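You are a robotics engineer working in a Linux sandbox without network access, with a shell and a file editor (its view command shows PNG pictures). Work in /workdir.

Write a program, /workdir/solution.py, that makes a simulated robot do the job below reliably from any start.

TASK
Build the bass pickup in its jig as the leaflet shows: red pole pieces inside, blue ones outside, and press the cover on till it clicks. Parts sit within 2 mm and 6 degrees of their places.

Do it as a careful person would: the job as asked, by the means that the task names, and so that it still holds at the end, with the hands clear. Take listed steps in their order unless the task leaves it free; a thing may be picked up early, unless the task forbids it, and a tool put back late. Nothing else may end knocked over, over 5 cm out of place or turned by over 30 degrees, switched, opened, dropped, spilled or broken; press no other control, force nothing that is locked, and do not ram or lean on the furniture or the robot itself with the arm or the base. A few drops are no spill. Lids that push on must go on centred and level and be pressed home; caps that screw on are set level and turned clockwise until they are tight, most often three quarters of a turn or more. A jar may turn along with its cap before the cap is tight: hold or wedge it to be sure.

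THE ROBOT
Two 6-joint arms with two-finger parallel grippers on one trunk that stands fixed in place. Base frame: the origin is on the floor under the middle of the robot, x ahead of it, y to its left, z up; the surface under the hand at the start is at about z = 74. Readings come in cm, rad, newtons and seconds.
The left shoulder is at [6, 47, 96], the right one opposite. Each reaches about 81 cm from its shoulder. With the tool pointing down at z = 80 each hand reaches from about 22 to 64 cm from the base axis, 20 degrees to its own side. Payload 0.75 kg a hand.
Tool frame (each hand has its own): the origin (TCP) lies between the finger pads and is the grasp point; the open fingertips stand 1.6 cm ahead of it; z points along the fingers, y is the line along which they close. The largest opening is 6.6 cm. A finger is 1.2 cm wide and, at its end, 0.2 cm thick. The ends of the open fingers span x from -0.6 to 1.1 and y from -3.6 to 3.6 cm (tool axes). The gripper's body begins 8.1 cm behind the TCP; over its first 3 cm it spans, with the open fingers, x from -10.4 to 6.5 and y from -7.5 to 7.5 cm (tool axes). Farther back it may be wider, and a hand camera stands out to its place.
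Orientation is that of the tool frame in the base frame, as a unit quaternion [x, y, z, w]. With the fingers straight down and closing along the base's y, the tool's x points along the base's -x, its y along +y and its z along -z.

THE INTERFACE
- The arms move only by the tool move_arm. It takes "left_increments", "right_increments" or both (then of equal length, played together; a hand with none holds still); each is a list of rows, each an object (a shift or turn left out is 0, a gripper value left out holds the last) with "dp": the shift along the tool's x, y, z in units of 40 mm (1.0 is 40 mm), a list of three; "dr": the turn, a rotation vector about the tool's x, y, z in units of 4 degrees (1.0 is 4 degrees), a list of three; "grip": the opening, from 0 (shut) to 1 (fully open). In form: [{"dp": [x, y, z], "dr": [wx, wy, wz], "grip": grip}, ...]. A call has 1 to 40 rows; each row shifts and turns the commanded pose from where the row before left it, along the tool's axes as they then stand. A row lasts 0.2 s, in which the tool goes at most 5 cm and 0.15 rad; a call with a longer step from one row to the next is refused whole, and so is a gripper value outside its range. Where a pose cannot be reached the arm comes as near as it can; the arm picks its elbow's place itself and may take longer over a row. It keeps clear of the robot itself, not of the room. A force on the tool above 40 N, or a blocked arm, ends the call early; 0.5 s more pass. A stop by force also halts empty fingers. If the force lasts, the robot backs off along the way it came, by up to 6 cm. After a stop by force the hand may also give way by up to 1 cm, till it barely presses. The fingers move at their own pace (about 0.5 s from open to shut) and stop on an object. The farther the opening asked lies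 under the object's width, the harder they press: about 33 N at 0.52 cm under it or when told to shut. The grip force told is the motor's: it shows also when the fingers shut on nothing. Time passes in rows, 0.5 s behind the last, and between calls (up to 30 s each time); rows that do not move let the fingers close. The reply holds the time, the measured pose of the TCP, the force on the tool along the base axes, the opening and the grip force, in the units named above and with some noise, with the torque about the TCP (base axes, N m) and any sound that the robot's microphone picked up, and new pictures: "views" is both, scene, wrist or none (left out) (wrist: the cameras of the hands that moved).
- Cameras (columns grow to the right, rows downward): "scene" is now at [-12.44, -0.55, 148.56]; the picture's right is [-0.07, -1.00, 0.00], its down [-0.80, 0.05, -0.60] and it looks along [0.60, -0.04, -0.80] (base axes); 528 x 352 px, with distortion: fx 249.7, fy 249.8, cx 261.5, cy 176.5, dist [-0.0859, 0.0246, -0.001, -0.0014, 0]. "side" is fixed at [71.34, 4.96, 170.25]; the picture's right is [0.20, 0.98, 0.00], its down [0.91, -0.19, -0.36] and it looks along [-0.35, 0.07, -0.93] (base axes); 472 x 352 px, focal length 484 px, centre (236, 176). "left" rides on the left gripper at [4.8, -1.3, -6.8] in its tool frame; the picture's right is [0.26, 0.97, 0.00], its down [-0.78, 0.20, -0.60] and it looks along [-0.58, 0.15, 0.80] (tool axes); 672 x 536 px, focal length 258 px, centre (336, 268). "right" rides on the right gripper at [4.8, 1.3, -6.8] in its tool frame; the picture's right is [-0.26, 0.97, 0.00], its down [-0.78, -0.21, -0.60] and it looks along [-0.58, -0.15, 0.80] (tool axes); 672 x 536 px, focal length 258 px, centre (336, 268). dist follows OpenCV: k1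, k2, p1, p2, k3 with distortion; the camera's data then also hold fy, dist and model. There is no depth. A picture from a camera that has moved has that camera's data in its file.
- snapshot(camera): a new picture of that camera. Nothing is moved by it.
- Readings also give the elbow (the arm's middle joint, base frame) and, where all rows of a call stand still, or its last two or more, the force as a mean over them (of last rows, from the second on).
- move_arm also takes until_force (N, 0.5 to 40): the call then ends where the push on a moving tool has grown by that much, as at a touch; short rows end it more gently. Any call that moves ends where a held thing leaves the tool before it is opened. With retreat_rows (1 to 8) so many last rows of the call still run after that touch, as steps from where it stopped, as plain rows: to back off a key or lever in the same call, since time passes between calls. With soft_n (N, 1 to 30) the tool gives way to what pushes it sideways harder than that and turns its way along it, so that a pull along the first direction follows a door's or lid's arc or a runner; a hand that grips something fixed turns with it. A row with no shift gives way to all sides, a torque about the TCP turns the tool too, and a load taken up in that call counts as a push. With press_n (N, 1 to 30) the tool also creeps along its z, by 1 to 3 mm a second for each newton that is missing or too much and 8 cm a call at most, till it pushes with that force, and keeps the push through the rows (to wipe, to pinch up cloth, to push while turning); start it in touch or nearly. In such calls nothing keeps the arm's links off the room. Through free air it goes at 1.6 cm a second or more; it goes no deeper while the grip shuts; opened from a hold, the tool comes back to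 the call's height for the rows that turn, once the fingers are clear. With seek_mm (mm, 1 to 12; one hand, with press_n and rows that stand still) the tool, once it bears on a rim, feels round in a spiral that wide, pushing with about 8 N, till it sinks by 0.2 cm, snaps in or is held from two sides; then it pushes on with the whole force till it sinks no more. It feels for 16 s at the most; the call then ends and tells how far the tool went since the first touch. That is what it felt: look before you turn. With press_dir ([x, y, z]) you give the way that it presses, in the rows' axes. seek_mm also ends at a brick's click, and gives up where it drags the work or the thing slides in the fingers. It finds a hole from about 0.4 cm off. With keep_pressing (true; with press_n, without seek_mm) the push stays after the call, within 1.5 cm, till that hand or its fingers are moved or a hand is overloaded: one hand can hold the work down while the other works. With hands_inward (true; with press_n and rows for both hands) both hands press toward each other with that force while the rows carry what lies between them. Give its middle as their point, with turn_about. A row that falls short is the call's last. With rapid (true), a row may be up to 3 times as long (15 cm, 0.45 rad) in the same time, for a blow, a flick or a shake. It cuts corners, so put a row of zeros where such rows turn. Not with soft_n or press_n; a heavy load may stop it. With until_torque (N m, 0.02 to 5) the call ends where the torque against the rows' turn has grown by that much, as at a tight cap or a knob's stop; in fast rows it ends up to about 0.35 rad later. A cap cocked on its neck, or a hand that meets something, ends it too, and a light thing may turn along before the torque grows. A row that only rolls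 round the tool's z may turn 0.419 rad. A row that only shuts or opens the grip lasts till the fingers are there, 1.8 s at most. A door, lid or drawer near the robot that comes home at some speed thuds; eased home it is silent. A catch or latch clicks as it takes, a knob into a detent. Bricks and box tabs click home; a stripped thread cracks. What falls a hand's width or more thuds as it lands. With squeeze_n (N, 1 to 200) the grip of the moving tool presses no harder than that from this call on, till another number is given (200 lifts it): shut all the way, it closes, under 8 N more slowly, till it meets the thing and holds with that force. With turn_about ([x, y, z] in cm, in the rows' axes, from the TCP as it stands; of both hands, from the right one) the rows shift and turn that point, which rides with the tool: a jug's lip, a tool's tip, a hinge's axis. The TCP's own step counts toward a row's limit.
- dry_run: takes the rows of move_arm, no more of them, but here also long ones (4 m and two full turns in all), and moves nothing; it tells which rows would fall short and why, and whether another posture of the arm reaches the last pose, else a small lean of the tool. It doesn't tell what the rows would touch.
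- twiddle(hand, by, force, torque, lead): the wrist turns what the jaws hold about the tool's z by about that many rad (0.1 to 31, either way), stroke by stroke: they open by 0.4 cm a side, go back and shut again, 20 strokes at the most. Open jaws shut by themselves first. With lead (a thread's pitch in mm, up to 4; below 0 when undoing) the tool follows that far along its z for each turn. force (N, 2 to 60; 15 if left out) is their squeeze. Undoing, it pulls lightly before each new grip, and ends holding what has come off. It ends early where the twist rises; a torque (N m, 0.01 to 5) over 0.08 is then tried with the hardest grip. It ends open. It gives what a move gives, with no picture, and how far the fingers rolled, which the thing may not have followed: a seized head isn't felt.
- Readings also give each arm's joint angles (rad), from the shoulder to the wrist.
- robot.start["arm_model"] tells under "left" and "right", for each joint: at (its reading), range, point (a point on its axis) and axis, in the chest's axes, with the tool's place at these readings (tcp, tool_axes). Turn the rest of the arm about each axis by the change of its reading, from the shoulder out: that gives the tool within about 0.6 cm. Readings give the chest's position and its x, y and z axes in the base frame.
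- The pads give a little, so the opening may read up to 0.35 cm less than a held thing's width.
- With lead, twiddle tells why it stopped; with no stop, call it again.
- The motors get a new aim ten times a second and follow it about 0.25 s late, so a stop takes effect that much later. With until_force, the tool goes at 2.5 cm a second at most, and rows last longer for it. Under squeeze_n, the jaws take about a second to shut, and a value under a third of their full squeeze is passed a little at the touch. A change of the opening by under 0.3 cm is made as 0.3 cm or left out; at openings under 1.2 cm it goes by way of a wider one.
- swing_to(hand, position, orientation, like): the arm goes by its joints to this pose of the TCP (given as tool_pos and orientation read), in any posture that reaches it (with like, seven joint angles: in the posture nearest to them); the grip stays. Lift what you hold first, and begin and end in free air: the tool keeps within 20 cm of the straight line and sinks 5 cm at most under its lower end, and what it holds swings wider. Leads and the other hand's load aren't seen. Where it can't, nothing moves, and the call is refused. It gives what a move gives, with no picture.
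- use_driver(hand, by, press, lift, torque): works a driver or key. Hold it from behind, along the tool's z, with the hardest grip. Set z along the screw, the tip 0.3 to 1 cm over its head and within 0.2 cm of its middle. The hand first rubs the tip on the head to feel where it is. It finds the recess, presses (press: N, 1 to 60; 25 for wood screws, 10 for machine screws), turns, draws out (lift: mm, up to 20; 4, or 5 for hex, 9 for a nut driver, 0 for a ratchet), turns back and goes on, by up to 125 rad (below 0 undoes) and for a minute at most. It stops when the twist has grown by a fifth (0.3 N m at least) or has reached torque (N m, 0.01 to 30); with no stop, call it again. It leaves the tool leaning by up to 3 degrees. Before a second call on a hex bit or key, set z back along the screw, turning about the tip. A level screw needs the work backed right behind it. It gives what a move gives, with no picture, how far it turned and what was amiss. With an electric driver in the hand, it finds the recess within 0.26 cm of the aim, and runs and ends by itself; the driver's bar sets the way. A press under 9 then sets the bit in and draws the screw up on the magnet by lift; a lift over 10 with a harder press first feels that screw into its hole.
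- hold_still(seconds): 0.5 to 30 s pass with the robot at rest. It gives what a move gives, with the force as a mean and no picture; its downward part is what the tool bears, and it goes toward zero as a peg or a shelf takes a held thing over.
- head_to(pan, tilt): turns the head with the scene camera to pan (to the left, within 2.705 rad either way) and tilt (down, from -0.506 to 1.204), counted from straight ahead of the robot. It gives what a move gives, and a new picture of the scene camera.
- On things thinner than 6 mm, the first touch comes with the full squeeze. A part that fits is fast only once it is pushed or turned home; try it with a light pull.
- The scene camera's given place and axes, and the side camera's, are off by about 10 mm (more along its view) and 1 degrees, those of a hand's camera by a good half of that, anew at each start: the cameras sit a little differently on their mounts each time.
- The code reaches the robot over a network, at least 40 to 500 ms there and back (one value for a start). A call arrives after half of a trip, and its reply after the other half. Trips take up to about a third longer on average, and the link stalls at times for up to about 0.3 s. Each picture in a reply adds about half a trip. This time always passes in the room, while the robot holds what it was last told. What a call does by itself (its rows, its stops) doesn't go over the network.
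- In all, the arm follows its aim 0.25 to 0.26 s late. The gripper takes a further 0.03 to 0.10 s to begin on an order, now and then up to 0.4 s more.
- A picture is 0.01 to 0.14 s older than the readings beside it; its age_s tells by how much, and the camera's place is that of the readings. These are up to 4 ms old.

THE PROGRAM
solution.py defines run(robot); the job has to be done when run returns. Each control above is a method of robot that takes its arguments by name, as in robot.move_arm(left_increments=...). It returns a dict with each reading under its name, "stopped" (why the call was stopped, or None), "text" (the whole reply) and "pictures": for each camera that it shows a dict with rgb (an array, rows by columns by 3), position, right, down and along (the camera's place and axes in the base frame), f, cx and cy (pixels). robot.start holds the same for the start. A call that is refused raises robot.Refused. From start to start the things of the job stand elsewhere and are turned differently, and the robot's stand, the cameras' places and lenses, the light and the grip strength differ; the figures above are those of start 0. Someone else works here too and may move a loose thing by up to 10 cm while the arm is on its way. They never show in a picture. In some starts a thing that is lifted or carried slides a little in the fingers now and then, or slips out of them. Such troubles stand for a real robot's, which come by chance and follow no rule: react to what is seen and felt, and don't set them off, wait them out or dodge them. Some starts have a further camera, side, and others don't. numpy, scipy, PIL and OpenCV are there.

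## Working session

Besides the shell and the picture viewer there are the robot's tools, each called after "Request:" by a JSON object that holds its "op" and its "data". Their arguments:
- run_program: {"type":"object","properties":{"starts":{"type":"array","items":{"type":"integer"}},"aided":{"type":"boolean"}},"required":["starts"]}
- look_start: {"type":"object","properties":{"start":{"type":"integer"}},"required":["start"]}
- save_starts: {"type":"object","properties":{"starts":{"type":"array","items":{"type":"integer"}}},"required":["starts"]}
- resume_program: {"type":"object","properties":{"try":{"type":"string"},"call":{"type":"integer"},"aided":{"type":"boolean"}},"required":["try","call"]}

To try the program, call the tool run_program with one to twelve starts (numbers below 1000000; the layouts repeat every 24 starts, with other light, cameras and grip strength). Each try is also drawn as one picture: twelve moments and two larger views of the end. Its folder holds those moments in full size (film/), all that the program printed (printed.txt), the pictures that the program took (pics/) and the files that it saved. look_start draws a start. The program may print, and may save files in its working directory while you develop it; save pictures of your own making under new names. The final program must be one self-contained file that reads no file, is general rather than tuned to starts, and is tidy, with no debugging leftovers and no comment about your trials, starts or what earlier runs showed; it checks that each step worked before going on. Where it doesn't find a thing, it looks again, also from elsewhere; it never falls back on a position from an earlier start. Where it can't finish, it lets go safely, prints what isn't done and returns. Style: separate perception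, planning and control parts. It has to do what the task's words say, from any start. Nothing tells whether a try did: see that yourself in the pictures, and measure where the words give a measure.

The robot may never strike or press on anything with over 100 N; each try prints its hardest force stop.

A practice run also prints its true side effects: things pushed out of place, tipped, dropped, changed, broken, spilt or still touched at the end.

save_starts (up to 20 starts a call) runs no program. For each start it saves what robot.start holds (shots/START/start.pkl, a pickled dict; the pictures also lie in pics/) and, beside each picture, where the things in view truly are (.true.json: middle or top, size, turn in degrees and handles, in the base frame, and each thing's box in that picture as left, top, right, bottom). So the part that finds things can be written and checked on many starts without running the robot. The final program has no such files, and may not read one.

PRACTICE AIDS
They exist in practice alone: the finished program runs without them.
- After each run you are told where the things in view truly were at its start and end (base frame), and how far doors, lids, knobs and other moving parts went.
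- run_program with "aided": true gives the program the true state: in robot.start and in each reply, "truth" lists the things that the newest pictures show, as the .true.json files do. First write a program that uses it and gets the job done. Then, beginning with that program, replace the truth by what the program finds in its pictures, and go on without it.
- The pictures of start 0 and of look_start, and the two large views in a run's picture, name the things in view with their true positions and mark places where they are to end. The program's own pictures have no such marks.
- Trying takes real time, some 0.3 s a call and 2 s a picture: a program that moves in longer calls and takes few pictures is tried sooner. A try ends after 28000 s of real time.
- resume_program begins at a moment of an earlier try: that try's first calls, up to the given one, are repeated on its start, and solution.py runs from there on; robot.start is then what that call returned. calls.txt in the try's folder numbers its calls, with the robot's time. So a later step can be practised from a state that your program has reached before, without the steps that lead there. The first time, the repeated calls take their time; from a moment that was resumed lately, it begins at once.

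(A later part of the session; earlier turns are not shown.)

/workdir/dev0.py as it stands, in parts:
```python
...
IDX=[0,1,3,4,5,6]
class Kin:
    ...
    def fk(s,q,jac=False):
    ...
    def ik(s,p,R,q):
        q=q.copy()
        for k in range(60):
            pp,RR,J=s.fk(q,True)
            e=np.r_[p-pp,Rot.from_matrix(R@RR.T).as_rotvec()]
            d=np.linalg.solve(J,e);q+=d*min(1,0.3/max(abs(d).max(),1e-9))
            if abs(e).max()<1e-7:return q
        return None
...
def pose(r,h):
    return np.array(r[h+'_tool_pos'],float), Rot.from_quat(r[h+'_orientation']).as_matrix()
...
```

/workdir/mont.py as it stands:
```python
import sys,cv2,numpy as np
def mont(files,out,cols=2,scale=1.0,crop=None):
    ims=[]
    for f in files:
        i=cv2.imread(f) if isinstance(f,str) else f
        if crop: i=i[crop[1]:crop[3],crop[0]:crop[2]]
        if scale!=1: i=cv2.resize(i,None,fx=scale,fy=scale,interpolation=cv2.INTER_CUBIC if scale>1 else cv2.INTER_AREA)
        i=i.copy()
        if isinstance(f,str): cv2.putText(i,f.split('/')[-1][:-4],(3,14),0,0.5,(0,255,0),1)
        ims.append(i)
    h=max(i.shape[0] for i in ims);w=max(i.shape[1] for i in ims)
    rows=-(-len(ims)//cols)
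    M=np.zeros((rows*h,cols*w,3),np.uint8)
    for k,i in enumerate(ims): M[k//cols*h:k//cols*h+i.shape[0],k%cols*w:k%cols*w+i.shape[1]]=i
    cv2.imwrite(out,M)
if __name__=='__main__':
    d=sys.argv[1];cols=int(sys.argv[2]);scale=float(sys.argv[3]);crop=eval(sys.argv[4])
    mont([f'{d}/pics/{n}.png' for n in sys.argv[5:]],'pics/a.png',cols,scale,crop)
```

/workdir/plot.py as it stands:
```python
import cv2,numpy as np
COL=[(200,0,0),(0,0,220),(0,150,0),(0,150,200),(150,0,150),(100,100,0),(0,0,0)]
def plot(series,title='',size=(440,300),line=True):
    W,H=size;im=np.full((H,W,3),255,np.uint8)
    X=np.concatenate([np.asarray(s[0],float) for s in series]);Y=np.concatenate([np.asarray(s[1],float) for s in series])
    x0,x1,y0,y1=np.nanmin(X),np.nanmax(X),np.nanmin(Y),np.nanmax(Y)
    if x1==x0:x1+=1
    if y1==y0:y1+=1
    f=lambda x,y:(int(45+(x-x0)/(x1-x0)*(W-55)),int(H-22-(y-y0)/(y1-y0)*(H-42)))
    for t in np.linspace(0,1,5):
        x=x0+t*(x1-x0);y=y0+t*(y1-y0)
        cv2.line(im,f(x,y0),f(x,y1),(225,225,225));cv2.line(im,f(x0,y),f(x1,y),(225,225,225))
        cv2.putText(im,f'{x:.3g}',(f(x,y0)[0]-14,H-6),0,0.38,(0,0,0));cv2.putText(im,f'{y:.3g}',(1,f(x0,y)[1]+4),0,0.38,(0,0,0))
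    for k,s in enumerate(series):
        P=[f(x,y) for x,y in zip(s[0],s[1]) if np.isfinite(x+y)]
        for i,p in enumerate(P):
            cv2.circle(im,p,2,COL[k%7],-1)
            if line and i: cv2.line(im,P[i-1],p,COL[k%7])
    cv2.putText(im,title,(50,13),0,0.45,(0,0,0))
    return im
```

View /workdir/pics/a.png

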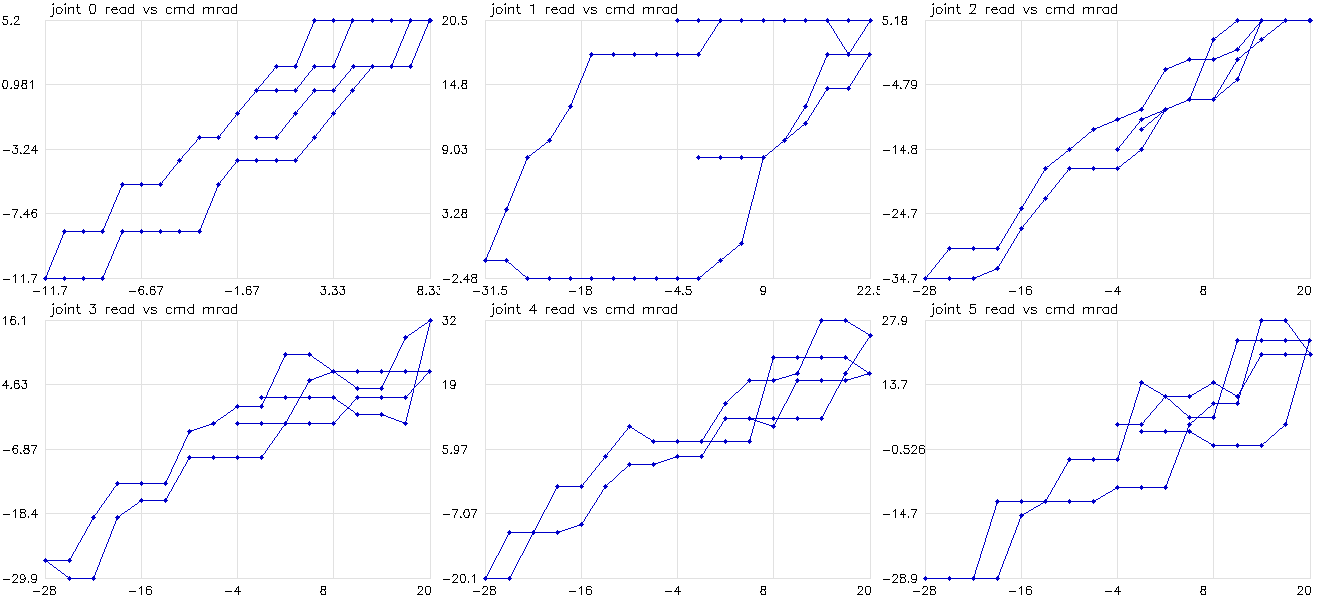

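```bash
cd /workdir; cat > an.py <<'E'
from dev0 import *
np.set_printoptions(precision=1,suppress=True,linewidth=200,floatmode='fixed',sign=' ')
st=pickle.load(open('shots/3/start.pkl','rb'))
L=pickle.load(open('runs/005_start3/log.pkl','rb'))
K=Kin(st,'left');Q=2*np.pi/4096
for j,n in((0,24),(5,20)):
    E=[e for e in L if e[0]==f'j{j}']
    t0=E[0][5]['time_s']
    for e in E[:n]:
        r=e[5];q=np.array(r['left_joint angles'])[IDX];p,R=pose(r,'left')
        print(j,'%.1f'%(r['time_s']-t0),'cmd',round((e[2][j]-E[0][2][j])*1e3,1),'q',(q-E[0][2])*1e3,'perr',(p-e[3])*10,'rerr',Rot.from_matrix(e[4].T@R).as_rotvec()*1e3,'F',np.array(r['left_contact_force']))
        t0=r['time_s']
E
python3 an.py
```

```text
0 0.0 cmd 0.0 q [ -1.5  29.5 -16.5  -7.4  16.8  11.6] perr [ -0.1   3.5 -14.6] rerr [-4.7 30.2 -5.4] F [ 13.5 -12.8  -6.8]
0 0.9 cmd 1.0 q [-1.5 28.5 -7.5 -5.4  8.8  3.6] perr [ -0.4   3.8 -15.6] rerr [-3.8 28.0  0.7] F [ 7.9 -9.2 -5.9]
0 1.0 cmd 2.0 q [-0.5 26.5 -7.5 -7.4  8.8  4.6] perr [ -0.8   3.5 -15.4] rerr [-5.1 26.2  0.2] F [ 9.2 -9.0 -5.5]
0 0.9 cmd 3.0 q [ 1.5 26.5 -7.5 -7.4  8.8  4.6] perr [ -0.6   3.6 -15.1] rerr [-5.7 26.2 -0.6] F [ 9.1 -9.7 -7.0]
0 1.1 cmd 4.0 q [ 1.5 26.5 -7.5 -7.4  8.8  6.6] perr [  0.1   3.8 -14.6] rerr [-4.5 25.5 -2.0] F [ 7.4 -6.4 -5.4]
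0 0.9 cmd 5.0 q [ 3.5 24.5 -7.5 -9.4  8.8 10.6] perr [ -0.4   3.5 -14.3] rerr [-5.2 25.5 -2.8] F [ 1.6 -2.0 -5.5]
0 1.0 cmd 6.0 q [  3.5  24.5  -9.5 -11.4   8.8  11.6] perr [  0.2   3.7 -13.9] rerr [-6.5 23.8 -3.4] F [ 5.1 -3.9 -4.3]
0 1.0 cmd 7.0 q [ 3.5 24.5 -9.5 -2.4  9.8 -0.4] perr [ -0.0   3.6 -13.9] rerr [-2.6 24.9  1.0] F [ 3.1 -2.3 -4.2]
0 1.0 cmd 8.0 q [ 3.5 24.5 -9.5 -2.4  9.8 -0.4] perr [  0.4   3.9 -13.5] rerr [-3.2 24.9  0.2] F [ 3.8 -3.3 -4.4]
0 0.9 cmd 9.0 q [ 6.5 22.5 -9.5 -2.4  9.8 -0.4] perr [ -0.2   3.1 -13.1] rerr [-3.5 24.4  0.1] F [ 2.9 -1.5 -4.9]
0 1.1 cmd 8.0 q [ 6.5 22.5 -9.5 -2.4  9.8 -0.4] perr [ -0.8   2.4 -12.8] rerr [-2.9 24.4  0.9] F [ 3.4 -4.2 -3.7]
0 0.9 cmd 7.0 q [ 6.5 22.5 -9.5 -2.4  9.8 -0.4] perr [ -1.1   2.1 -12.5] rerr [-3.0 22.6  1.9] F [ 7.1 -7.4 -4.4]
0 1.1 cmd 6.0 q [ 6.5 22.5 -9.5 -0.4  9.8 -2.4] perr [ -1.6   1.5 -12.3] rerr [-0.1 22.1  3.9] F [ 1.3 -0.7 -3.6]
0 0.9 cmd 5.0 q [ 5.5 22.5 -9.5  2.6  9.8 -7.4] perr [ -1.8   1.5 -12.1] rerr [  0.5  22.1   4.7] F [-1.9  0.4 -3.6]
0 1.0 cmd 4.0 q [ 5.5 21.5 -9.5 -2.4 11.8  1.6] perr [ -1.9   1.0 -11.9] rerr [-0.3 22.2  1.2] F [ 1.8 -1.2 -4.4]
0 0.9 cmd 3.0 q [ 5.5 21.5 -9.5 -2.4 11.8  1.6] perr [ -2.3   0.4 -11.6] rerr [  0.3  22.2   2.0] F [ 1.0 -0.5 -2.7]
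0 1.1 cmd 2.0 q [  3.5  21.5 -11.5  -2.4  11.8   1.6] perr [ -1.8   1.1 -11.1] rerr [-0.4 20.2  1.3] F [ 2.0 -4.2 -2.7]
0 0.9 cmd 1.0 q [  3.5  21.5 -11.5  -2.4  11.8   1.6] perr [ -2.1   0.6 -10.8] rerr [  0.2  20.2   2.1] F [ 4.3 -5.4 -3.1]
0 1.0 cmd -0.0 q [  1.5  21.5 -11.5  -0.4   9.8  -2.4] perr [ -1.6   0.7 -10.4] rerr [-1.0 20.9  3.5] F [ 7.1 -8.1 -3.7]
0 1.0 cmd -1.0 q [ -0.5  19.5 -11.5   1.6   9.8  -5.4] perr [ -1.7   0.8 -10.6] rerr [-0.4 20.9  4.3] F [ 7.4 -7.9 -3.9]
0 1.0 cmd -2.0 q [-1.5 19.5 -9.5  2.6  9.8 -7.4] perr [ -1.5   1.1 -10.3] rerr [  2.0  20.2   4.5] F [ 6.7 -6.6 -3.1]
0 0.9 cmd -3.0 q [-1.5 19.5 -9.5 -0.4  4.8 -0.4] perr [-0.8  0.1 -9.7] rerr [  1.0  13.7   2.0] F [10.4 -9.0 -2.8]
0 1.0 cmd -4.0 q [-3.5 19.5 -9.5 -0.4  4.8 -0.4] perr [-0.9  0.3 -9.6] rerr [  1.0  13.5   1.0] F [ 6.8 -7.1 -3.0]
0 1.0 cmd -5.0 q [-5.5 19.5 -9.5 -0.4  4.8 -0.4] perr [-0.5  0.8 -9.5] rerr [  1.0  13.3   0.0] F [ 5.7 -7.0 -3.0]
5 0.0 cmd 0.0 q [ -0.5  10.5 -11.5  -4.4  11.8   3.6] perr [ 0.6  0.9 -3.8] rerr [-2.2 11.5  0.1] F [-2.3  4.9  0.8]
5 0.9 cmd 3.0 q [ -0.5  10.5 -11.5  -4.4  11.8   3.6] perr [ 0.7  0.9 -3.8] rerr [-2.2 11.5  3.1] F [-2.8  3.4  1.5]
5 0.9 cmd 6.0 q [ -0.5  10.5 -11.5  -4.4  11.8   3.6] perr [ 0.7  0.8 -3.7] rerr [-2.2 11.5  6.1] F [-0.8  0.1  0.8]
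5 1.0 cmd 9.0 q [ -0.5  10.5 -11.5   4.6  11.8   1.6] perr [ 0.2  0.3 -3.7] rerr [  1.7  10.9   1.1] F [-2.5  2.0 -0.5]
5 1.0 cmd 12.0 q [ -0.5  10.5 -11.5   4.6  11.8   1.6] perr [ 0.2  0.3 -3.6] rerr [-0.8  9.9  5.0] F [-2.7  2.7 -0.7]
5 0.9 cmd 15.0 q [ -0.5  10.5 -11.5   4.6  11.8   1.6] perr [ 0.3  0.3 -3.6] rerr [-0.8  9.9  8.0] F [-1.7  2.6  0.6]
5 1.0 cmd 18.0 q [ -0.5  10.5 -11.5   4.6  11.8   5.6] perr [ 0.3  0.3 -3.6] rerr [  0.2  11.0   5.9] F [-2.2  3.0 -0.9]
5 0.9 cmd 21.0 q [ -0.5  10.5 -11.5  -7.4  11.8  24.6] perr [ 1.1  1.1 -3.5] rerr [-4.3  9.8  3.8] F [ 1.1 -0.3  1.3]
5 1.0 cmd 18.0 q [ -0.5  10.5 -11.5  -9.4   9.8  24.6] perr [ 1.2  0.6 -3.5] rerr [-5.6  7.8 -0.7] F [ 6.3 -6.2 -0.5]
5 0.9 cmd 15.0 q [ -0.5  10.5 -11.5  -9.4   9.8  24.6] perr [ 1.3  0.6 -3.4] rerr [-5.6  7.8 -3.7] F [ 4.6 -5.2  0.2]
5 1.0 cmd 12.0 q [ -0.5  10.5 -11.5  -9.4   9.8  24.6] perr [ 1.2  0.6 -3.5] rerr [-5.6  7.8 -6.7] F [ 4.3 -4.4 -0.6]
5 0.9 cmd 9.0 q [ -0.5  10.5 -11.5   1.6   4.8   7.6] perr [ 0.8  0.1 -3.3] rerr [-0.8  4.8  0.8] F [ 5.7 -6.7  0.5]
5 1.1 cmd 6.0 q [-0.5 10.5 -9.5  1.6  4.8  7.6] perr [ 0.7  0.2 -3.4] rerr [-1.1  5.4 -2.9] F [ 5.6 -5.8  0.1]
5 0.9 cmd 3.0 q [-0.5 10.5 -9.5 -9.4  8.8 12.6] perr [ 1.3  1.1 -3.8] rerr [-5.0  9.6 -2.6] F [-1.2  2.0 -1.0]
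5 0.9 cmd 0.0 q [ -0.5  10.5  -9.5 -11.4   8.8  14.6] perr [ 1.3  1.2 -3.9] rerr [-7.4  8.6 -4.7] F [ 3.9 -3.1 -1.2]
5 0.9 cmd -3.0 q [-0.5 10.5 -9.5 -2.4  8.8 -1.4] perr [ 0.8  0.7 -3.9] rerr [-2.0  9.4 -0.1] F [ 2.5 -2.4 -0.8]
5 1.1 cmd -6.0 q [-0.5 10.5 -9.5 -2.4  8.8 -1.4] perr [ 0.5  0.6 -3.8] rerr [-2.0  9.4 -3.1] F [ 2.1 -2.5  0.1]
5 0.9 cmd -9.0 q [-0.5  8.5 -9.5 -2.4  8.8 -1.4] perr [ 0.5  0.6 -3.8] rerr [-2.0  9.4 -6.1] F [ 1.9 -2.5 -0.5]
5 0.9 cmd -12.0 q [ -0.5   8.5  -9.5  -2.4  11.8 -10.4] perr [ 0.1  1.1 -4.3] rerr [-2.1 13.0 -0.5] F [-2.7  2.5 -0.3]
5 0.9 cmd -15.0 q [ -0.5   8.5  -9.5  -2.4  11.8 -10.4] perr [ 0.1  1.1 -4.2] rerr [-2.1 13.0 -3.5] F [ 1.5 -1.6  0.1]
```

```bash
cd /workdir; cat > vis0.py <<'E'
import numpy as np,cv2
from scipy.spatial.transform import Rotation as Rot
def T_of(R,p):
    T=np.eye(4);T[:3,:3]=R;T[:3,3]=p;return T
def exp6(x): return T_of(Rot.from_rotvec(x[3:]).as_matrix(),x[:3])
def log6(T): return np.r_[T[:3,3],Rot.from_matrix(T[:3,:3]).as_rotvec()]
inv=np.linalg.inv
def app(T,P): return P@T[:3,:3].T+T[:3,3]
class View:
    def __init__(s,pic):
        s.rgb=pic['rgb'].astype(np.float32);s.f=pic['f'];s.c=np.array([pic['cx'],pic['cy']])-0.5
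        R=Rot.from_matrix(np.array([pic['right'],pic['down'],pic['along']]).T).as_matrix()
        s.T=T_of(R,pic['position'])
    def px(s,P): return P[...,:2]/np.maximum(P[...,2:],1e-3)*s.f+s.c
def samp(img,uv):
    sh=uv.shape[:-1];u=uv.reshape(-1,2).astype(np.float32)
    n=len(u);m=-(-n//1000)*1000;u=np.vstack([u,np.zeros((m-n,2),np.float32)]).reshape(-1,1000,2)
    o=cv2.remap(img,u[...,0],u[...,1],cv2.INTER_CUBIC,borderMode=cv2.BORDER_REPLICATE)
    return o.reshape((m,)+img.shape[2:])[:n].reshape(sh+img.shape[2:])
def rrect(lx,ly,r,z,step=0.2,corners=True):
    P=[];N=[]
    a,b=lx/2-r,ly/2-r
    for sx,sy,a0 in((1,1,0),(-1,1,90),(-1,-1,180),(1,-1,270)):
        n=max(1,int(r*np.pi/2/step+.5))
        if corners:
            for t in np.radians(a0+(np.arange(n)+.5)/n*90):
                P.append([sx*a+r*np.cos(t),sy*b+r*np.sin(t),z]);N.append([np.cos(t),np.sin(t),0])
    for s in(1,-1):
        n=int(2*a/step)
        for t in (np.arange(n)+.5)/max(n,1)*2-1: P.append([t*a,s*ly/2,z]);N.append([0,s,0])
        n=int(2*b/step)
        for t in (np.arange(n)+.5)/max(n,1)*2-1: P.append([s*lx/2,t*b,z]);N.append([s,0,0])
    return np.array(P),np.array(N,float)
def normals(v,T,P,N):
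    uv=v.px(app(T,P));t=v.px(app(T,P+0.01*np.cross([0,0,1],N)))-uv;t/=np.linalg.norm(t,axis=1)[:,None]
    n=np.c_[t[:,1],-t[:,0]];o=v.px(app(T,P+0.01*N))-uv
    return uv,n*np.sign((n*o).sum(1))[:,None]
def yellow(v): return (v.rgb[...,0]+v.rgb[...,1])/2-v.rgb[...,2]
def fit_plate(v,T,dims=(5.4,9.6,0.4),coarse=True):
    P,N=rrect(*dims,0,0.1);Y=yellow(v)
    Ys=cv2.GaussianBlur(Y/(v.rgb.max(2)+25),(0,0),1.5)
    if coarse:
        best=None
        for rz in np.radians([-6,-3,0,3,6]):
          for sc in (0.9,0.95,1,1.05,1.1):
            T1=T@exp6(np.r_[0,0,0,0,0,rz]);T1[:3,3]*=sc
            uv,n=normals(v,T1,P[::5],N[::5])
            g=np.mgrid[-45:46:3,-45:46:3].reshape(2,-1).T
            U=uv[None]+g[:,None]
            s=np.clip(samp(Ys,U-3*n)-samp(Ys,U+3*n),0,0.5).sum(1)
            k=s.argmax()
            if best is None or s[k]>best[0]: best=(s[k],T1,g[k])
        _,T,g=best
        c=T[:3,3];u=v.px(c)+g;d=np.r_[(u-v.c)/v.f,1];d/=np.linalg.norm(d)
        T=T_of(Rot.from_rotvec(np.cross(c/np.linalg.norm(c),d)).as_matrix(),[0,0,0])@T
    for L in(8,6,4,3,2,2):
        uv,n=normals(v,T,P,N);t=np.c_[-n[:,1],n[:,0]]
        s=np.arange(-L-1,L+1.01,0.25)
        U=uv[:,None]+s[None,:,None]*n[:,None]
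        pr=(samp(Y,U)+samp(Y,U+t[:,None])+samp(Y,U-t[:,None]))/3
        g=pr[:,:-6]-pr[:,6:];sg=s[3:-3]
        k=np.clip(g.argmax(1),1,g.shape[1]-2);i=np.arange(len(k))
        a,b,c=g[i,k-1],g[i,k],g[i,k+1]
        d=sg[k]+0.25*np.clip((a-c)/(2*(a-2*b+c)-1e-6),-1,1)
        out=samp(v.rgb.max(2),uv+n*(d+4)[:,None])
        ok=(b>8)&(out>48)&(uv>4).all(1)&(uv<[668,532]).all(1)
        tgt=uv+n*d[:,None]
        for it in range(4):
            f=lambda x:((v.px(app(T@exp6(x),P))-tgt)*n).sum(1)
            r=f(np.zeros(6));J=np.array([(f(e*1e-4)-r)/1e-4 for e in np.eye(6)]).T
            w=ok/(1+(r/(0.15*L))**2)
            H=J.T@(J*w[:,None])
            T=T@exp6(-np.linalg.solve(H+np.diag([1,1,1,100,100,100])*0.1,J.T@(w*r)))
    inl=ok&(abs(r)<0.7)
    return T,dict(P=P,N=N,tgt=tgt,n=n,inl=inl,rms=np.sqrt((r[inl]**2).mean()),cov=inv(H+1e-6*np.eye(6))*0.3**2*4,frac=inl.mean())
E
cat > an.py <<'E'
from dev0 import *
from vis0 import *
np.set_printoptions(precision=2,suppress=True,linewidth=200,floatmode='fixed',sign=' ')
L=pickle.load(open('runs/005_start3/log.pkl','rb'))
TJ=T_of(np.eye(3),[52,0,75.7])
out=[]
for e in L:
    r=e[5];h=e[1]
    if h not in r.get('pictures',{}):continue
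    v=View(r['pictures'][h]);T,i=fit_plate(v,inv(v.T)@TJ)
    Tc=TJ@inv(T);p,R=pose(r,h);Tt=T_of(R,p)
    E=Tc@inv(v.T);Tt2=E@Tt
    out.append((e[0],h,e[2],Tt,v.T,T,i,v.f,np.array(r[h+'_joint angles'])[IDX]))
    if e[0]=='view':print(h[0],'q',e[2],'fr %.2f rms %.2f'%(i['frac'],i['rms']),'dtcp',Tt2[:3,3]-p,'rot(tool)',np.degrees(log6(inv(Tt)@Tt2)[3:]),'sd',np.degrees(np.sqrt(np.diag(i['cov'])[3:5])))
pickle.dump(out,open('pnp3.pkl','wb'))
E
time python3 an.py
```

```text
l q [ 0.80  0.93  0.97 -0.01  0.72  0.02] fr 0.83 rms 0.17 dtcp [ 0.99  0.25 -0.68] rot(tool) [-0.15  1.52 -0.67] sd [ 0.15  0.14]
l q [ 0.80  0.86  1.03 -0.01  0.73  0.02] fr 0.93 rms 0.17 dtcp [ 0.98  0.25 -0.68] rot(tool) [-0.10  1.46 -0.65] sd [ 0.14  0.15]
l q [ 0.83  0.78  1.26 -0.09  0.31  0.12] fr 0.52 rms 0.16 dtcp [ 0.86 -0.11 -0.59] rot(tool) [-2.74  1.40 -0.19] sd [ 0.77  0.86]
l q [ 0.84  0.73  1.38 -0.14  0.25  0.17] fr 0.87 rms 0.21 dtcp [ 1.19  0.20 -0.63] rot(tool) [-0.48  1.52 -0.81] sd [ 0.13  0.11]
l q [ 0.65  0.99  0.88  0.69  0.93 -1.25] fr 0.63 rms 0.17 dtcp [ 0.68 -0.52 -0.35] rot(tool) [ 0.90  0.35 -0.61] sd [ 0.28  0.23]
l q [ 0.62  0.94  0.93  0.70  0.95 -1.28] fr 0.76 rms 0.19 dtcp [ 0.63 -0.48 -0.37] rot(tool) [ 0.94  0.11 -0.59] sd [ 0.11  0.23]
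l q [ 0.60  0.97  0.90  0.87  0.93 -1.39] fr 0.42 rms 0.19 dtcp [ 0.66 -0.43 -0.24] rot(tool) [ 0.88 -0.62 -0.57] sd [ 1.17  0.29]
l q [ 0.61  0.93  1.01  0.91  0.88 -1.46] fr 0.64 rms 0.17 dtcp [ 0.60 -0.67 -0.25] rot(tool) [ 0.75  0.25 -0.57] sd [ 0.24  0.21]
l q [ 0.95  0.98  0.88 -0.69  0.96  1.27] fr 0.56 rms 0.17 dtcp [ 0.97  1.07 -0.55] rot(tool) [-0.77  0.57 -0.63] sd [ 0.34  0.72]
l q [ 0.97  0.96  0.86 -0.68  1.00  1.25] fr 0.63 rms 0.18 dtcp [ 0.98  1.00 -0.58] rot(tool) [-1.15  0.94 -0.66] sd [ 0.22  0.20]
l q [ 0.86  0.90  0.92 -0.26  0.95  0.62] fr 0.97 rms 0.25 dtcp [ 0.88  0.67 -0.68] rot(tool) [-0.75  1.43 -0.65] sd [ 0.21  0.14]
l q [ 0.86  1.03  0.72 -0.24  1.02  0.60] fr 0.96 rms 0.23 dtcp [ 0.90  0.67 -0.70] rot(tool) [-0.63  1.26 -0.54] sd [ 0.17  0.11]
l q [ 0.70  0.90  0.89  0.26  0.98 -0.63] fr 0.98 rms 0.18 dtcp [ 0.78 -0.11 -0.58] rot(tool) [ 0.67  1.15 -0.57] sd [ 0.12  0.26]
l q [ 0.73  0.92  0.93  0.25  0.93 -0.61] fr 0.96 rms 0.17 dtcp [ 0.80 -0.11 -0.59] rot(tool) [ 0.65  1.07 -0.58] sd [ 0.12  0.23]
l q [ 0.78  0.87  0.97  0.00  1.12 -0.00] fr 0.99 rms 0.17 dtcp [ 0.72  0.41 -0.69] rot(tool) [ 0.02  1.51 -0.63] sd [ 0.17  0.19]
l q [ 0.81  0.99  0.76 -0.01  1.21  0.03] fr 0.99 rms 0.15 dtcp [ 0.75  0.40 -0.69] rot(tool) [ 0.04  1.47 -0.56] sd [ 0.18  0.16]
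l q [ 0.80  1.10  0.53  0.00  1.52  0.79] fr 0.77 rms 0.18 dtcp [ 0.30  0.81 -0.65] rot(tool) [-1.00  1.40 -0.48] sd [ 0.38  0.22]
l q [ 0.81  1.05  0.56  0.00  1.53  0.81] fr 0.62 rms 0.18 dtcp [ 0.30  0.81 -0.57] rot(tool) [-0.89  1.51 -0.49] sd [ 0.34  0.21]
l q [ 0.79  0.93  0.82  0.00  1.40  0.01] fr 0.99 rms 0.12 dtcp [ 0.57  0.50 -0.60] rot(tool) [ 0.03  1.56 -0.53] sd [ 0.20  0.20]
l q [ 0.79  0.90  0.80  0.00  1.44  0.00] fr 1.00 rms 0.16 dtcp [ 0.56  0.48 -0.60] rot(tool) [-0.03  1.56 -0.56] sd [ 0.21  0.21]
l q [ 0.77  1.01  0.66 -0.00  1.47 -0.80] fr 0.91 rms 0.15 dtcp [ 0.64  0.06 -0.63] rot(tool) [ 0.94  0.86 -0.37] sd [ 0.19  0.29]
l q [ 0.81  1.04  0.57 -0.00  1.53 -0.76] fr 0.87 rms 0.15 dtcp [ 0.62  0.06 -0.63] rot(tool) [ 0.94  0.94 -0.38] sd [ 0.20  0.28]
l q [ 0.78  1.06  0.51 -0.00  1.58 -1.58] fr 0.85 rms 0.14 dtcp [ 0.37 -0.22 -0.61] rot(tool) [ 1.10 -0.47 -0.34] sd [ 0.18  0.48]
l q [ 0.78  1.04  0.54 -0.00  1.56 -1.57] fr 0.83 rms 0.15 dtcp [ 0.30 -0.23 -0.65] rot(tool) [ 0.94 -0.11 -0.43] sd [ 0.22  0.76]
l q [ 0.86  1.02  0.63 -0.28  1.27 -2.23] fr 0.84 rms 0.23 dtcp [ 0.30 -0.08 -0.96] rot(tool) [-0.18 -1.38 -0.89] sd [ 0.41  0.77]
l q [ 0.91  1.06  0.56 -0.28  1.31 -2.19] fr 0.92 rms 0.22 dtcp [ 0.12 -0.23 -0.99] rot(tool) [ 0.63  0.07 -0.45] sd [ 0.37  0.62]
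l q [ 0.91  0.96  0.88 -0.48  0.85 -2.25] fr 0.86 rms 0.31 dtcp [ 0.59 -0.31 -1.00] rot(tool) [ 0.79 -2.34 -0.07] sd [ 0.44  0.67]
l q [ 0.90  0.88  1.02 -0.50  0.79 -2.23] fr 0.84 rms 0.29 dtcp [ 0.65 -0.00 -0.91] rot(tool) [-0.69 -2.22 -1.68] sd [ 0.37  0.66]
l q [ 0.80  0.93  0.78 -0.00  1.43 -1.56] fr 0.79 rms 0.15 dtcp [ 0.33 -0.26 -0.66] rot(tool) [ 0.93 -0.17 -0.45] sd [ 0.14  0.48]
l q [ 0.80  0.83  0.96 -0.00  1.35 -1.56] fr 0.76 rms 0.17 dtcp [ 0.31 -0.21 -0.68] rot(tool) [ 0.98 -0.22 -0.47] sd [ 0.12  0.38]
l q [ 0.77  0.92  0.76 -0.00  1.46 -0.80] fr 0.92 rms 0.17 dtcp [ 0.62  0.09 -0.58] rot(tool) [ 0.95  0.91 -0.32] sd [ 0.23  0.33]
l q [ 0.81  0.86  0.90 -0.00  1.38 -0.76] fr 0.78 rms 0.18 dtcp [ 0.54  0.07 -0.56] rot(tool) [ 0.91  1.19 -0.53] sd [ 0.23  0.25]
l q [ 0.81  1.02  0.65 -0.00  1.30  0.03] fr 0.99 rms 0.17 dtcp [ 0.75  0.42 -0.70] rot(tool) [ 0.05  1.44 -0.43] sd [ 0.22  0.21]
l q [ 0.81  1.04  0.62 -0.00  1.31  0.02] fr 0.98 rms 0.18 dtcp [ 0.71  0.42 -0.72] rot(tool) [-0.01  1.38 -0.48] sd [ 0.22  0.20]
l q [ 0.78  0.96  0.77  0.00  1.41  0.78] fr 0.68 rms 0.19 dtcp [ 0.31  0.79 -0.60] rot(tool) [-1.03  1.51 -0.62] sd [ 0.39  0.28]
l q [ 0.81  0.95  0.83  0.00  1.37  0.81] fr 0.51 rms 0.19 dtcp [ 0.60  0.79 -2.13] rot(tool) [-0.87 -3.75 -0.65] sd [ 0.30  9.90]
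l q [ 0.79  0.90  0.84  0.00  1.41  1.57] fr 0.69 rms 0.13 dtcp [-0.13  0.82 -0.69] rot(tool) [-1.35  0.67 -0.49] sd [ 0.34  0.28]
l q [ 0.82  0.86  0.96  0.00  1.32  1.60] fr 0.33 rms 0.11 dtcp [ 0.15  0.94 -2.09] rot(tool) [ 1.80 -2.11 -0.53] sd [    1.68  2230.23]
l q [ 0.72  1.08  0.54  0.27  1.30  2.24] fr 0.93 rms 0.23 dtcp [-0.35  0.20 -0.78] rot(tool) [-1.93 -0.39 -0.61] sd [ 0.40  0.62]
l q [ 0.73  0.97  0.84  0.29  1.11  2.20] fr 0.79 rms 0.23 dtcp [-0.48  0.15 -0.81] rot(tool) [-0.62 -0.19 -0.43] sd [ 0.26  0.24]
l q [ 0.68  1.00  0.77  0.64  0.99  2.00] fr 0.92 rms 0.25 dtcp [-0.14 -0.12 -0.71] rot(tool) [-2.65  0.18 -1.62] sd [ 0.44  0.70]
l q [ 0.65  0.96  0.87  0.67  0.97  1.92] fr 0.93 rms 0.22 dtcp [-0.32 -0.22 -0.69] rot(tool) [-2.22 -0.10 -1.11] sd [ 0.40  0.53]
l q [ 0.73  0.92  0.89  0.38  0.81  2.46] fr 0.94 rms 0.24 dtcp [-0.08 -0.43 -0.95] rot(tool) [-1.91 -1.87 -0.88] sd [ 0.45  0.65]
l q [ 0.70  0.91  0.93  0.41  0.80  2.40] fr 0.94 rms 0.23 dtcp [-0.25 -0.42 -0.85] rot(tool) [-1.36 -1.44 -0.38] sd [ 0.47  0.50]
l q [ 0.79  1.03  0.59  0.00  1.52  1.58] fr 0.79 rms 0.14 dtcp [-0.12  0.80 -0.67] rot(tool) [-1.36  0.67 -0.44] sd [ 0.32  0.19]
l q [ 0.82  0.99  0.68  0.00  1.48  1.60] fr 0.77 rms 0.12 dtcp [-0.10  0.84 -0.68] rot(tool) [-1.33  0.71 -0.43] sd [ 0.27  0.13]
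l q [ 0.79  0.95  0.77 -0.00  1.08  0.01] fr 0.96 rms 0.16 dtcp [ 0.86  0.33 -0.71] rot(tool) [ 0.07  1.33 -0.53] sd [ 0.21  0.23]
l q [ 0.79  0.97  0.78 -0.00  1.05  0.00] fr 0.97 rms 0.16 dtcp [ 0.85  0.30 -0.68] rot(tool) [-0.04  1.53 -0.54] sd [ 0.18  0.21]
r q [ 0.81  0.80  1.15 -0.02  0.67  0.03] fr 0.96 rms 0.14 dtcp [ 0.20 -0.36  0.73] rot(tool) [-0.72 -1.45  1.38] sd [ 0.17  0.16]
r q [ 0.82  0.94  0.88 -0.03  0.80  0.05] fr 0.70 rms 0.14 dtcp [ 0.20 -0.29  0.72] rot(tool) [-1.01 -1.45  1.17] sd [ 0.27  0.17]
r q [ 0.81  0.82  1.29 -0.08  0.25  0.10] fr 0.69 rms 0.16 dtcp [ 0.39 -0.66  0.79] rot(tool) [ 0.42 -1.31  1.75] sd [ 0.16  0.11]
r q [ 0.83  0.80  1.33 -0.15  0.22  0.18] fr 0.83 rms 0.19 dtcp [ 0.35 -0.67  0.77] rot(tool) [ 0.32 -1.26  1.76] sd [ 0.12  0.10]
r q [ 0.60  0.95  0.96  0.72  0.94 -1.33] fr 0.78 rms 0.12 dtcp [ 0.66 -0.37  1.06] rot(tool) [ 1.57 -2.47  0.86] sd [ 0.09  0.26]
r q [ 0.66  1.03  0.80  0.67  0.96 -1.20] fr 0.52 rms 0.18 dtcp [ 0.62 -0.37  1.10] rot(tool) [ 1.20 -2.68  0.85] sd [ 0.53  0.28]
r q [ 0.63  0.94  0.99  0.90  0.87 -1.43] fr 0.43 rms 0.17 dtcp [ 0.80 -0.71  1.05] rot(tool) [ 1.49 -2.95  0.96] sd [ 1.02  0.37]
r q [ 0.60  0.99  1.00  0.94  0.86 -1.50] fr 0.59 rms 0.18 dtcp [ 0.83 -0.43  1.06] rot(tool) [ 2.08 -1.90  1.02] sd [ 0.33  0.23]
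r q [ 0.94  0.95  0.99 -0.73  0.89  1.32] fr 0.73 rms 0.15 dtcp [-0.23 -0.51  0.17] rot(tool) [-0.80  1.23  0.99] sd [ 0.15  0.11]
r q [ 0.98  1.02  0.80 -0.68  1.00  1.26] fr 0.91 rms 0.15 dtcp [-0.22 -0.42  0.20] rot(tool) [-0.89  1.25  0.77] sd [ 0.15  0.08]
r q [ 0.85  0.91  0.91 -0.25  0.95  0.61] fr 0.98 rms 0.21 dtcp [-0.05 -0.30  0.51] rot(tool) [-1.59 -0.32  0.96] sd [ 0.21  0.14]
r q [ 0.87  0.87  0.92 -0.25  0.98  0.62] fr 0.98 rms 0.18 dtcp [-0.01 -0.23  0.54] rot(tool) [-1.57 -0.06  0.92] sd [ 0.21  0.13]
r q [ 0.74  0.90  0.93  0.24  0.93 -0.59] fr 0.96 rms 0.12 dtcp [ 0.33 -0.15  0.85] rot(tool) [-0.29 -2.27  1.02] sd [ 0.14  0.21]
r q [ 0.71  0.86  0.96  0.25  0.95 -0.62] fr 0.98 rms 0.16 dtcp [ 0.35 -0.15  0.86] rot(tool) [-0.18 -2.48  0.89] sd [ 0.13  0.24]
r q [ 0.78  1.11  0.50  0.00  1.36 -0.01] fr 0.94 rms 0.12 dtcp [ 0.08 -0.03  0.57] rot(tool) [-1.73 -1.75  0.11] sd [ 0.21  0.28]
r q [ 0.79  1.06  0.58 -0.00  1.33  0.00] fr 0.94 rms 0.12 dtcp [ 0.12 -0.01  0.60] rot(tool) [-1.82 -1.58  0.23] sd [ 0.19  0.20]
r q [ 0.77  1.01  0.63  0.00  1.51  0.77] fr 0.76 rms 0.15 dtcp [-0.04  0.01  0.65] rot(tool) [-1.71  0.64 -0.03] sd [ 0.49  0.33]
r q [ 0.81  0.93  0.84  0.00  1.36  0.80] fr 0.48 rms 0.17 dtcp [ 1.15  0.01 -2.72] rot(tool) [ -1.92 -10.01   0.31] sd [ 0.29  7.33]
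r q [ 0.80  0.95  0.84 -0.00  1.36  0.01] fr 1.00 rms 0.11 dtcp [ 0.04  0.06  0.56] rot(tool) [-1.83 -1.40  0.22] sd [ 0.19  0.18]
r q [ 0.80  0.84  0.93  0.00  1.37  0.02] fr 1.00 rms 0.11 dtcp [-0.01  0.10  0.59] rot(tool) [-1.79 -1.34  0.30] sd [ 0.21  0.20]
r q [ 0.80  1.00  0.62 -0.00  1.52 -0.77] fr 0.88 rms 0.12 dtcp [ 0.05  0.23  0.63] rot(tool) [-0.69 -2.68 -0.17] sd [ 0.22  0.31]
r q [ 0.79  0.91  0.79 -0.00  1.44 -0.78] fr 0.82 rms 0.16 dtcp [ 0.06  0.25  0.64] rot(tool) [-0.66 -2.73 -0.06] sd [ 0.21  0.28]
r q [ 0.79  1.04  0.60 -0.00  1.50 -1.57] fr 0.82 rms 0.14 dtcp [-0.13  0.32  0.57] rot(tool) [ 1.53 -2.51 -0.17] sd [ 0.14  0.60]
r q [ 0.79  0.94  0.77 -0.00  1.44 -1.57] fr 0.76 rms 0.17 dtcp [-0.09  0.35  0.57] rot(tool) [ 1.43 -2.71 -0.07] sd [ 0.13  0.47]
r q [ 0.92  0.99  0.80 -0.30  1.15 -2.13] fr 0.88 rms 0.23 dtcp [-0.40  0.19  0.23] rot(tool) [ 2.38 -1.34  0.54] sd [ 0.23  0.36]
r q [ 0.90  0.88  0.94 -0.30  1.12 -2.14] fr 0.91 rms 0.29 dtcp [-0.37  0.13  0.21] rot(tool) [ 2.56 -1.40  0.63] sd [ 0.20  0.34]
r q [ 0.90  0.96  0.84 -0.46  0.88 -2.29] fr 0.84 rms 0.28 dtcp [-0.07 -0.22  0.18] rot(tool) [ 3.05 -2.55  1.88] sd [ 0.57  0.86]
r q [ 0.91  0.92  0.93 -0.48  0.84 -2.25] fr 0.86 rms 0.27 dtcp [-0.37 -0.09  0.26] rot(tool) [ 2.10 -1.12  1.20] sd [ 0.42  0.64]
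r q [ 0.79  1.08  0.48 -0.00  1.58 -1.57] fr 0.89 rms 0.15 dtcp [-0.08  0.35  0.60] rot(tool) [ 1.40 -2.70 -0.38] sd [ 0.16  0.62]
r q [ 0.82  1.02  0.66 -0.00  1.47 -1.53] fr 0.86 rms 0.17 dtcp [-0.10  0.40  0.55] rot(tool) [ 1.46 -2.64 -0.06] sd [ 0.12  0.30]
r q [ 0.79  1.02  0.69 -0.00  1.43 -0.78] fr 0.83 rms 0.13 dtcp [ 0.08  0.23  0.58] rot(tool) [-0.61 -2.76 -0.03] sd [ 0.17  0.24]
r q [ 0.79  0.93  0.76 -0.00  1.45 -0.78] fr 0.82 rms 0.15 dtcp [ 0.05  0.23  0.60] rot(tool) [-0.57 -2.78 -0.07] sd [ 0.20  0.27]
r q [ 0.79  1.02  0.70 -0.00  1.24  0.00] fr 0.94 rms 0.12 dtcp [ 0.12 -0.02  0.60] rot(tool) [-1.71 -1.64  0.40] sd [ 0.19  0.20]
r q [ 0.82  0.90  0.85 -0.01  1.21  0.03] fr 0.98 rms 0.13 dtcp [ 0.07 -0.00  0.59] rot(tool) [-1.65 -1.51  0.48] sd [ 0.21  0.18]
r q [ 0.81  0.97  0.78  0.00  1.39  0.81] fr 0.57 rms 0.14 dtcp [ 0.24 -0.13 -1.36] rot(tool) [-2.19 -5.47 -0.20] sd [  0.46  11.56]
r q [ 0.79  0.98  0.66  0.00  1.50  0.79] fr 0.77 rms 0.14 dtcp [-0.07 -0.06  0.57] rot(tool) [-1.98  0.47 -0.09] sd [ 0.47  0.28]
r q [ 0.78  0.84  0.99  0.00  1.32  1.56] fr 0.67 rms 0.12 dtcp [-0.22 -0.14  0.49] rot(tool) [-0.94  2.11  0.25] sd [ 0.29  0.23]
r q [ 0.79  0.96  0.73  0.00  1.45  1.57] fr 0.81 rms 0.12 dtcp [-0.21 -0.15  0.50] rot(tool) [-1.02  2.24 -0.11] sd [ 0.30  0.14]
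r q [ 0.68  0.94  0.83  0.29  1.16  2.16] fr 0.93 rms 0.17 dtcp [-0.05 -0.24  0.73] rot(tool) [ 0.44  2.50  0.55] sd [ 0.33  0.44]
r q [ 0.70  1.00  0.76  0.29  1.16  2.18] fr 0.90 rms 0.18 dtcp [-0.06 -0.14  0.72] rot(tool) [ 0.46  2.00  0.54] sd [ 0.37  0.43]
r q [ 0.64  0.97  0.86  0.68  0.96  1.91] fr 0.93 rms 0.23 dtcp [ 0.30 -0.50  0.80] rot(tool) [-0.19  2.06  1.12] sd [ 0.50  0.68]
r q [ 0.68  0.98  0.84  0.66  0.95  1.97] fr 0.94 rms 0.23 dtcp [ 0.34 -0.40  0.83] rot(tool) [-0.00  1.61  1.27] sd [ 0.52  0.81]
r q [ 0.69  0.94  0.99  0.45  0.73  2.34] fr 0.92 rms 0.20 dtcp [ 0.06 -0.53  0.69] rot(tool) [ 0.19  2.36  1.39] sd [ 0.35  0.41]
r q [ 0.71  0.89  0.95  0.40  0.79  2.42] fr 0.93 rms 0.21 dtcp [ 0.08 -0.36  0.72] rot(tool) [ 0.64  1.39  1.24] sd [ 0.46  0.55]
r q [ 0.78  1.03  0.66  0.00  1.45  1.57] fr 0.78 rms 0.14 dtcp [-0.17 -0.16  0.47] rot(tool) [-0.99  2.25 -0.09] sd [ 0.32  0.15]
r q [ 0.79  0.94  0.85  0.00  1.35  1.57] fr 0.33 rms 0.11 dtcp [ 1.35 -0.79 -4.37] rot(tool) [-14.69 -11.16  -0.16] sd [ 0.43  6.58]
r q [ 0.79  0.93  0.91 -0.00  0.95  0.00] fr 0.96 rms 0.14 dtcp [ 0.19 -0.18  0.67] rot(tool) [-1.26 -1.53  1.00] sd [ 0.16  0.18]
r q [ 0.80  0.96  0.74 -0.01  1.09  0.02] fr 0.96 rms 0.13 dtcp [ 0.12 -0.16  0.69] rot(tool) [-1.43 -1.54  0.68] sd [ 0.23  0.21]
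real	0m34.772s
user	0m32.843s
sys	0m0.215s
```

```bash
cd /workdir; cat > an.py <<'E'
from dev0 import *
from vis0 import *
from plot import *
from mont import mont
from scipy.optimize import least_squares
np.set_printoptions(precision=2,suppress=True,linewidth=200,floatmode='fixed',sign=' ')
st=pickle.load(open('shots/3/start.pkl','rb'))
O=pickle.load(open('pnp3.pkl','rb'))
TJ=T_of(np.eye(3),[52,0,75.7])
ims=[]
for h in('left','right'):
    K=Kin(st,h)
    D=[o for o in O if o[1]==h and o[6]['frac']>0.6]
    M=[inv(o[3])@o[4] for o in D];M0=T_of(Rot.from_matrix([m[:3,:3] for m in M]).mean().as_matrix(),np.mean([m[:3,3] for m in M],0))
    print(h,'mount',M0[:3].round(4).tolist(),'f',D[0][7])
    Qs=[K.ik(*(lambda T:(T[:3,3],T[:3,:3]))(o[4]@inv(M0)),o[8]) for o in D]
    def tq(q):
        p,R,J=K.fk(q,True)
        w=p-14*R[:,2]
        return np.array([J[2,i]+np.cross(J[3:,i],w-p)[2] for i in range(6)])/30
    TQ=[tq(q) for q in Qs]
    def cam(x,k):
        q=Qs[k]+x[:6]+x[12:18]*TQ[k]
        p,R=K.fk(q);return T_of(R,p)@exp6(np.r_[0,0,0,x[24:27]])@M0@exp6(x[6:12])
    V=[k for k,o in enumerate(D) if o[0]=='view']
    def err(x,k): return log6(inv(D[k][5])@inv(cam(x,k))@TJ@exp6(x[18:24]))
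    for name,sd in(('offs',np.r_[[.03]*6,[.5]*3,[.01]*3,[1e-6]*6,[.05]*3,[1e-4]*3,[1e-6]*3]),('offs+sag',np.r_[[.03]*6,[.5]*3,[.01]*3,[.03]*6,[.05]*3,[1e-4]*3,[1e-6]*3])):
        W={k:np.linalg.cholesky(inv(D[k][6]['cov']+np.diag([.03**2]*3+[.002**2]*3))).T for k in V}
        s=least_squares(lambda x:np.concatenate([W[k]@err(x,k) for k in V]+[x/sd]),np.zeros(27),loss='soft_l1',x_scale=sd)
        x=s.x;E=np.array([err(x,k) for k in V])
        print(name,'cost',s.cost,'dq deg',np.degrees(x[:6]),'cam',x[6:9],np.degrees(x[9:12]),'sag',np.degrees(x[12:18]))
        print('  res mm',E[:,:3].std(0)*10,'deg',np.degrees(E[:,3:].std(0)))
    if h=='left':
        for j in range(6):
            I=[k for k,o in enumerate(D) if o[0]==f'j{j}'];E=np.array([err(x,k) for k in I])
            print(j,E[:,:3].std(0)*10,np.degrees(E[:,3:].std(0)))
            ims.append(plot([(np.array([Qs[k][j]-Qs[I[0]][j] for k in I])*1e3,E[:,a]*10) for a in range(3)],f'j{j}: residual mm xyz'))
    ims.append(plot([(range(len(V)),np.array([err(x,k)[a]*10 for k in V])) for a in range(3)],h+' views'))
mont(ims,'pics/a.png',3)
E
time python3 an.py
```

```text
left mount [[0.2569, -0.7757, -0.5765, 4.7666], [0.9664, 0.2056, 0.1539, -1.2319], [-0.0009, -0.5967, 0.8025, -6.8278]] f 258.5
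offs cost 72.02990925688414 dq deg [-0.17  0.05 -0.18  0.40  1.21  0.15] cam [ 0.39 -0.13  0.81] [ 0.21  0.32  0.15] sag [-0.00 -0.00  0.00 -0.00  0.00  0.00]
  res mm [ 0.26  0.24  0.51] deg [ 0.36  0.52  0.11]
offs+sag cost 69.38120998540063 dq deg [-0.16 -0.26 -0.13  0.41  1.21  0.16] cam [ 0.39 -0.17  0.86] [ 0.19  0.32  0.15] sag [ 0.00 -0.07 -0.15 -1.22 -0.06 -0.00]
  res mm [ 0.25  0.20  0.47] deg [ 0.34  0.52  0.10]
0 [ 0.12  0.11  0.09] [ 0.04  0.03  0.03]
1 [ 0.13  0.09  0.11] [ 0.02  0.04  0.02]
2 [ 0.78  0.15  1.53] [ 0.03  1.57  0.02]
3 [ 0.12  0.14  0.12] [ 0.04  0.03  0.03]
4 [ 0.12  0.07  0.12] [ 0.03  0.04  0.03]
5 [ 0.10  0.14  0.10] [ 0.03  0.02  0.04]
right mount [[-0.2549, -0.7758, -0.5771, 4.7693], [0.967, -0.2048, -0.1518, 1.2466], [-0.0004, -0.5968, 0.8024, -6.7427]] f 258.5
offs cost 55.28731068658381 dq deg [-0.85 -0.37  0.27  2.44 -1.12 -1.15] cam [-0.12  0.24 -0.09] [-0.36 -0.19 -0.28] sag [-0.00 -0.00 -0.00 -0.00  0.00  0.00]
  res mm [ 0.19  0.21  0.47] deg [ 0.23  0.34  0.06]
offs+sag cost 52.30187193198053 dq deg [-0.86 -0.80  0.28  2.44 -1.09 -1.14] cam [-0.13  0.22 -0.08] [-0.40 -0.18 -0.27] sag [-0.00 -0.14 -0.19 -0.71  0.49  0.00]
  res mm [ 0.17  0.19  0.44] deg [ 0.23  0.34  0.06]
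real	0m15.859s
user	0m14.825s
sys	0m0.132s
```

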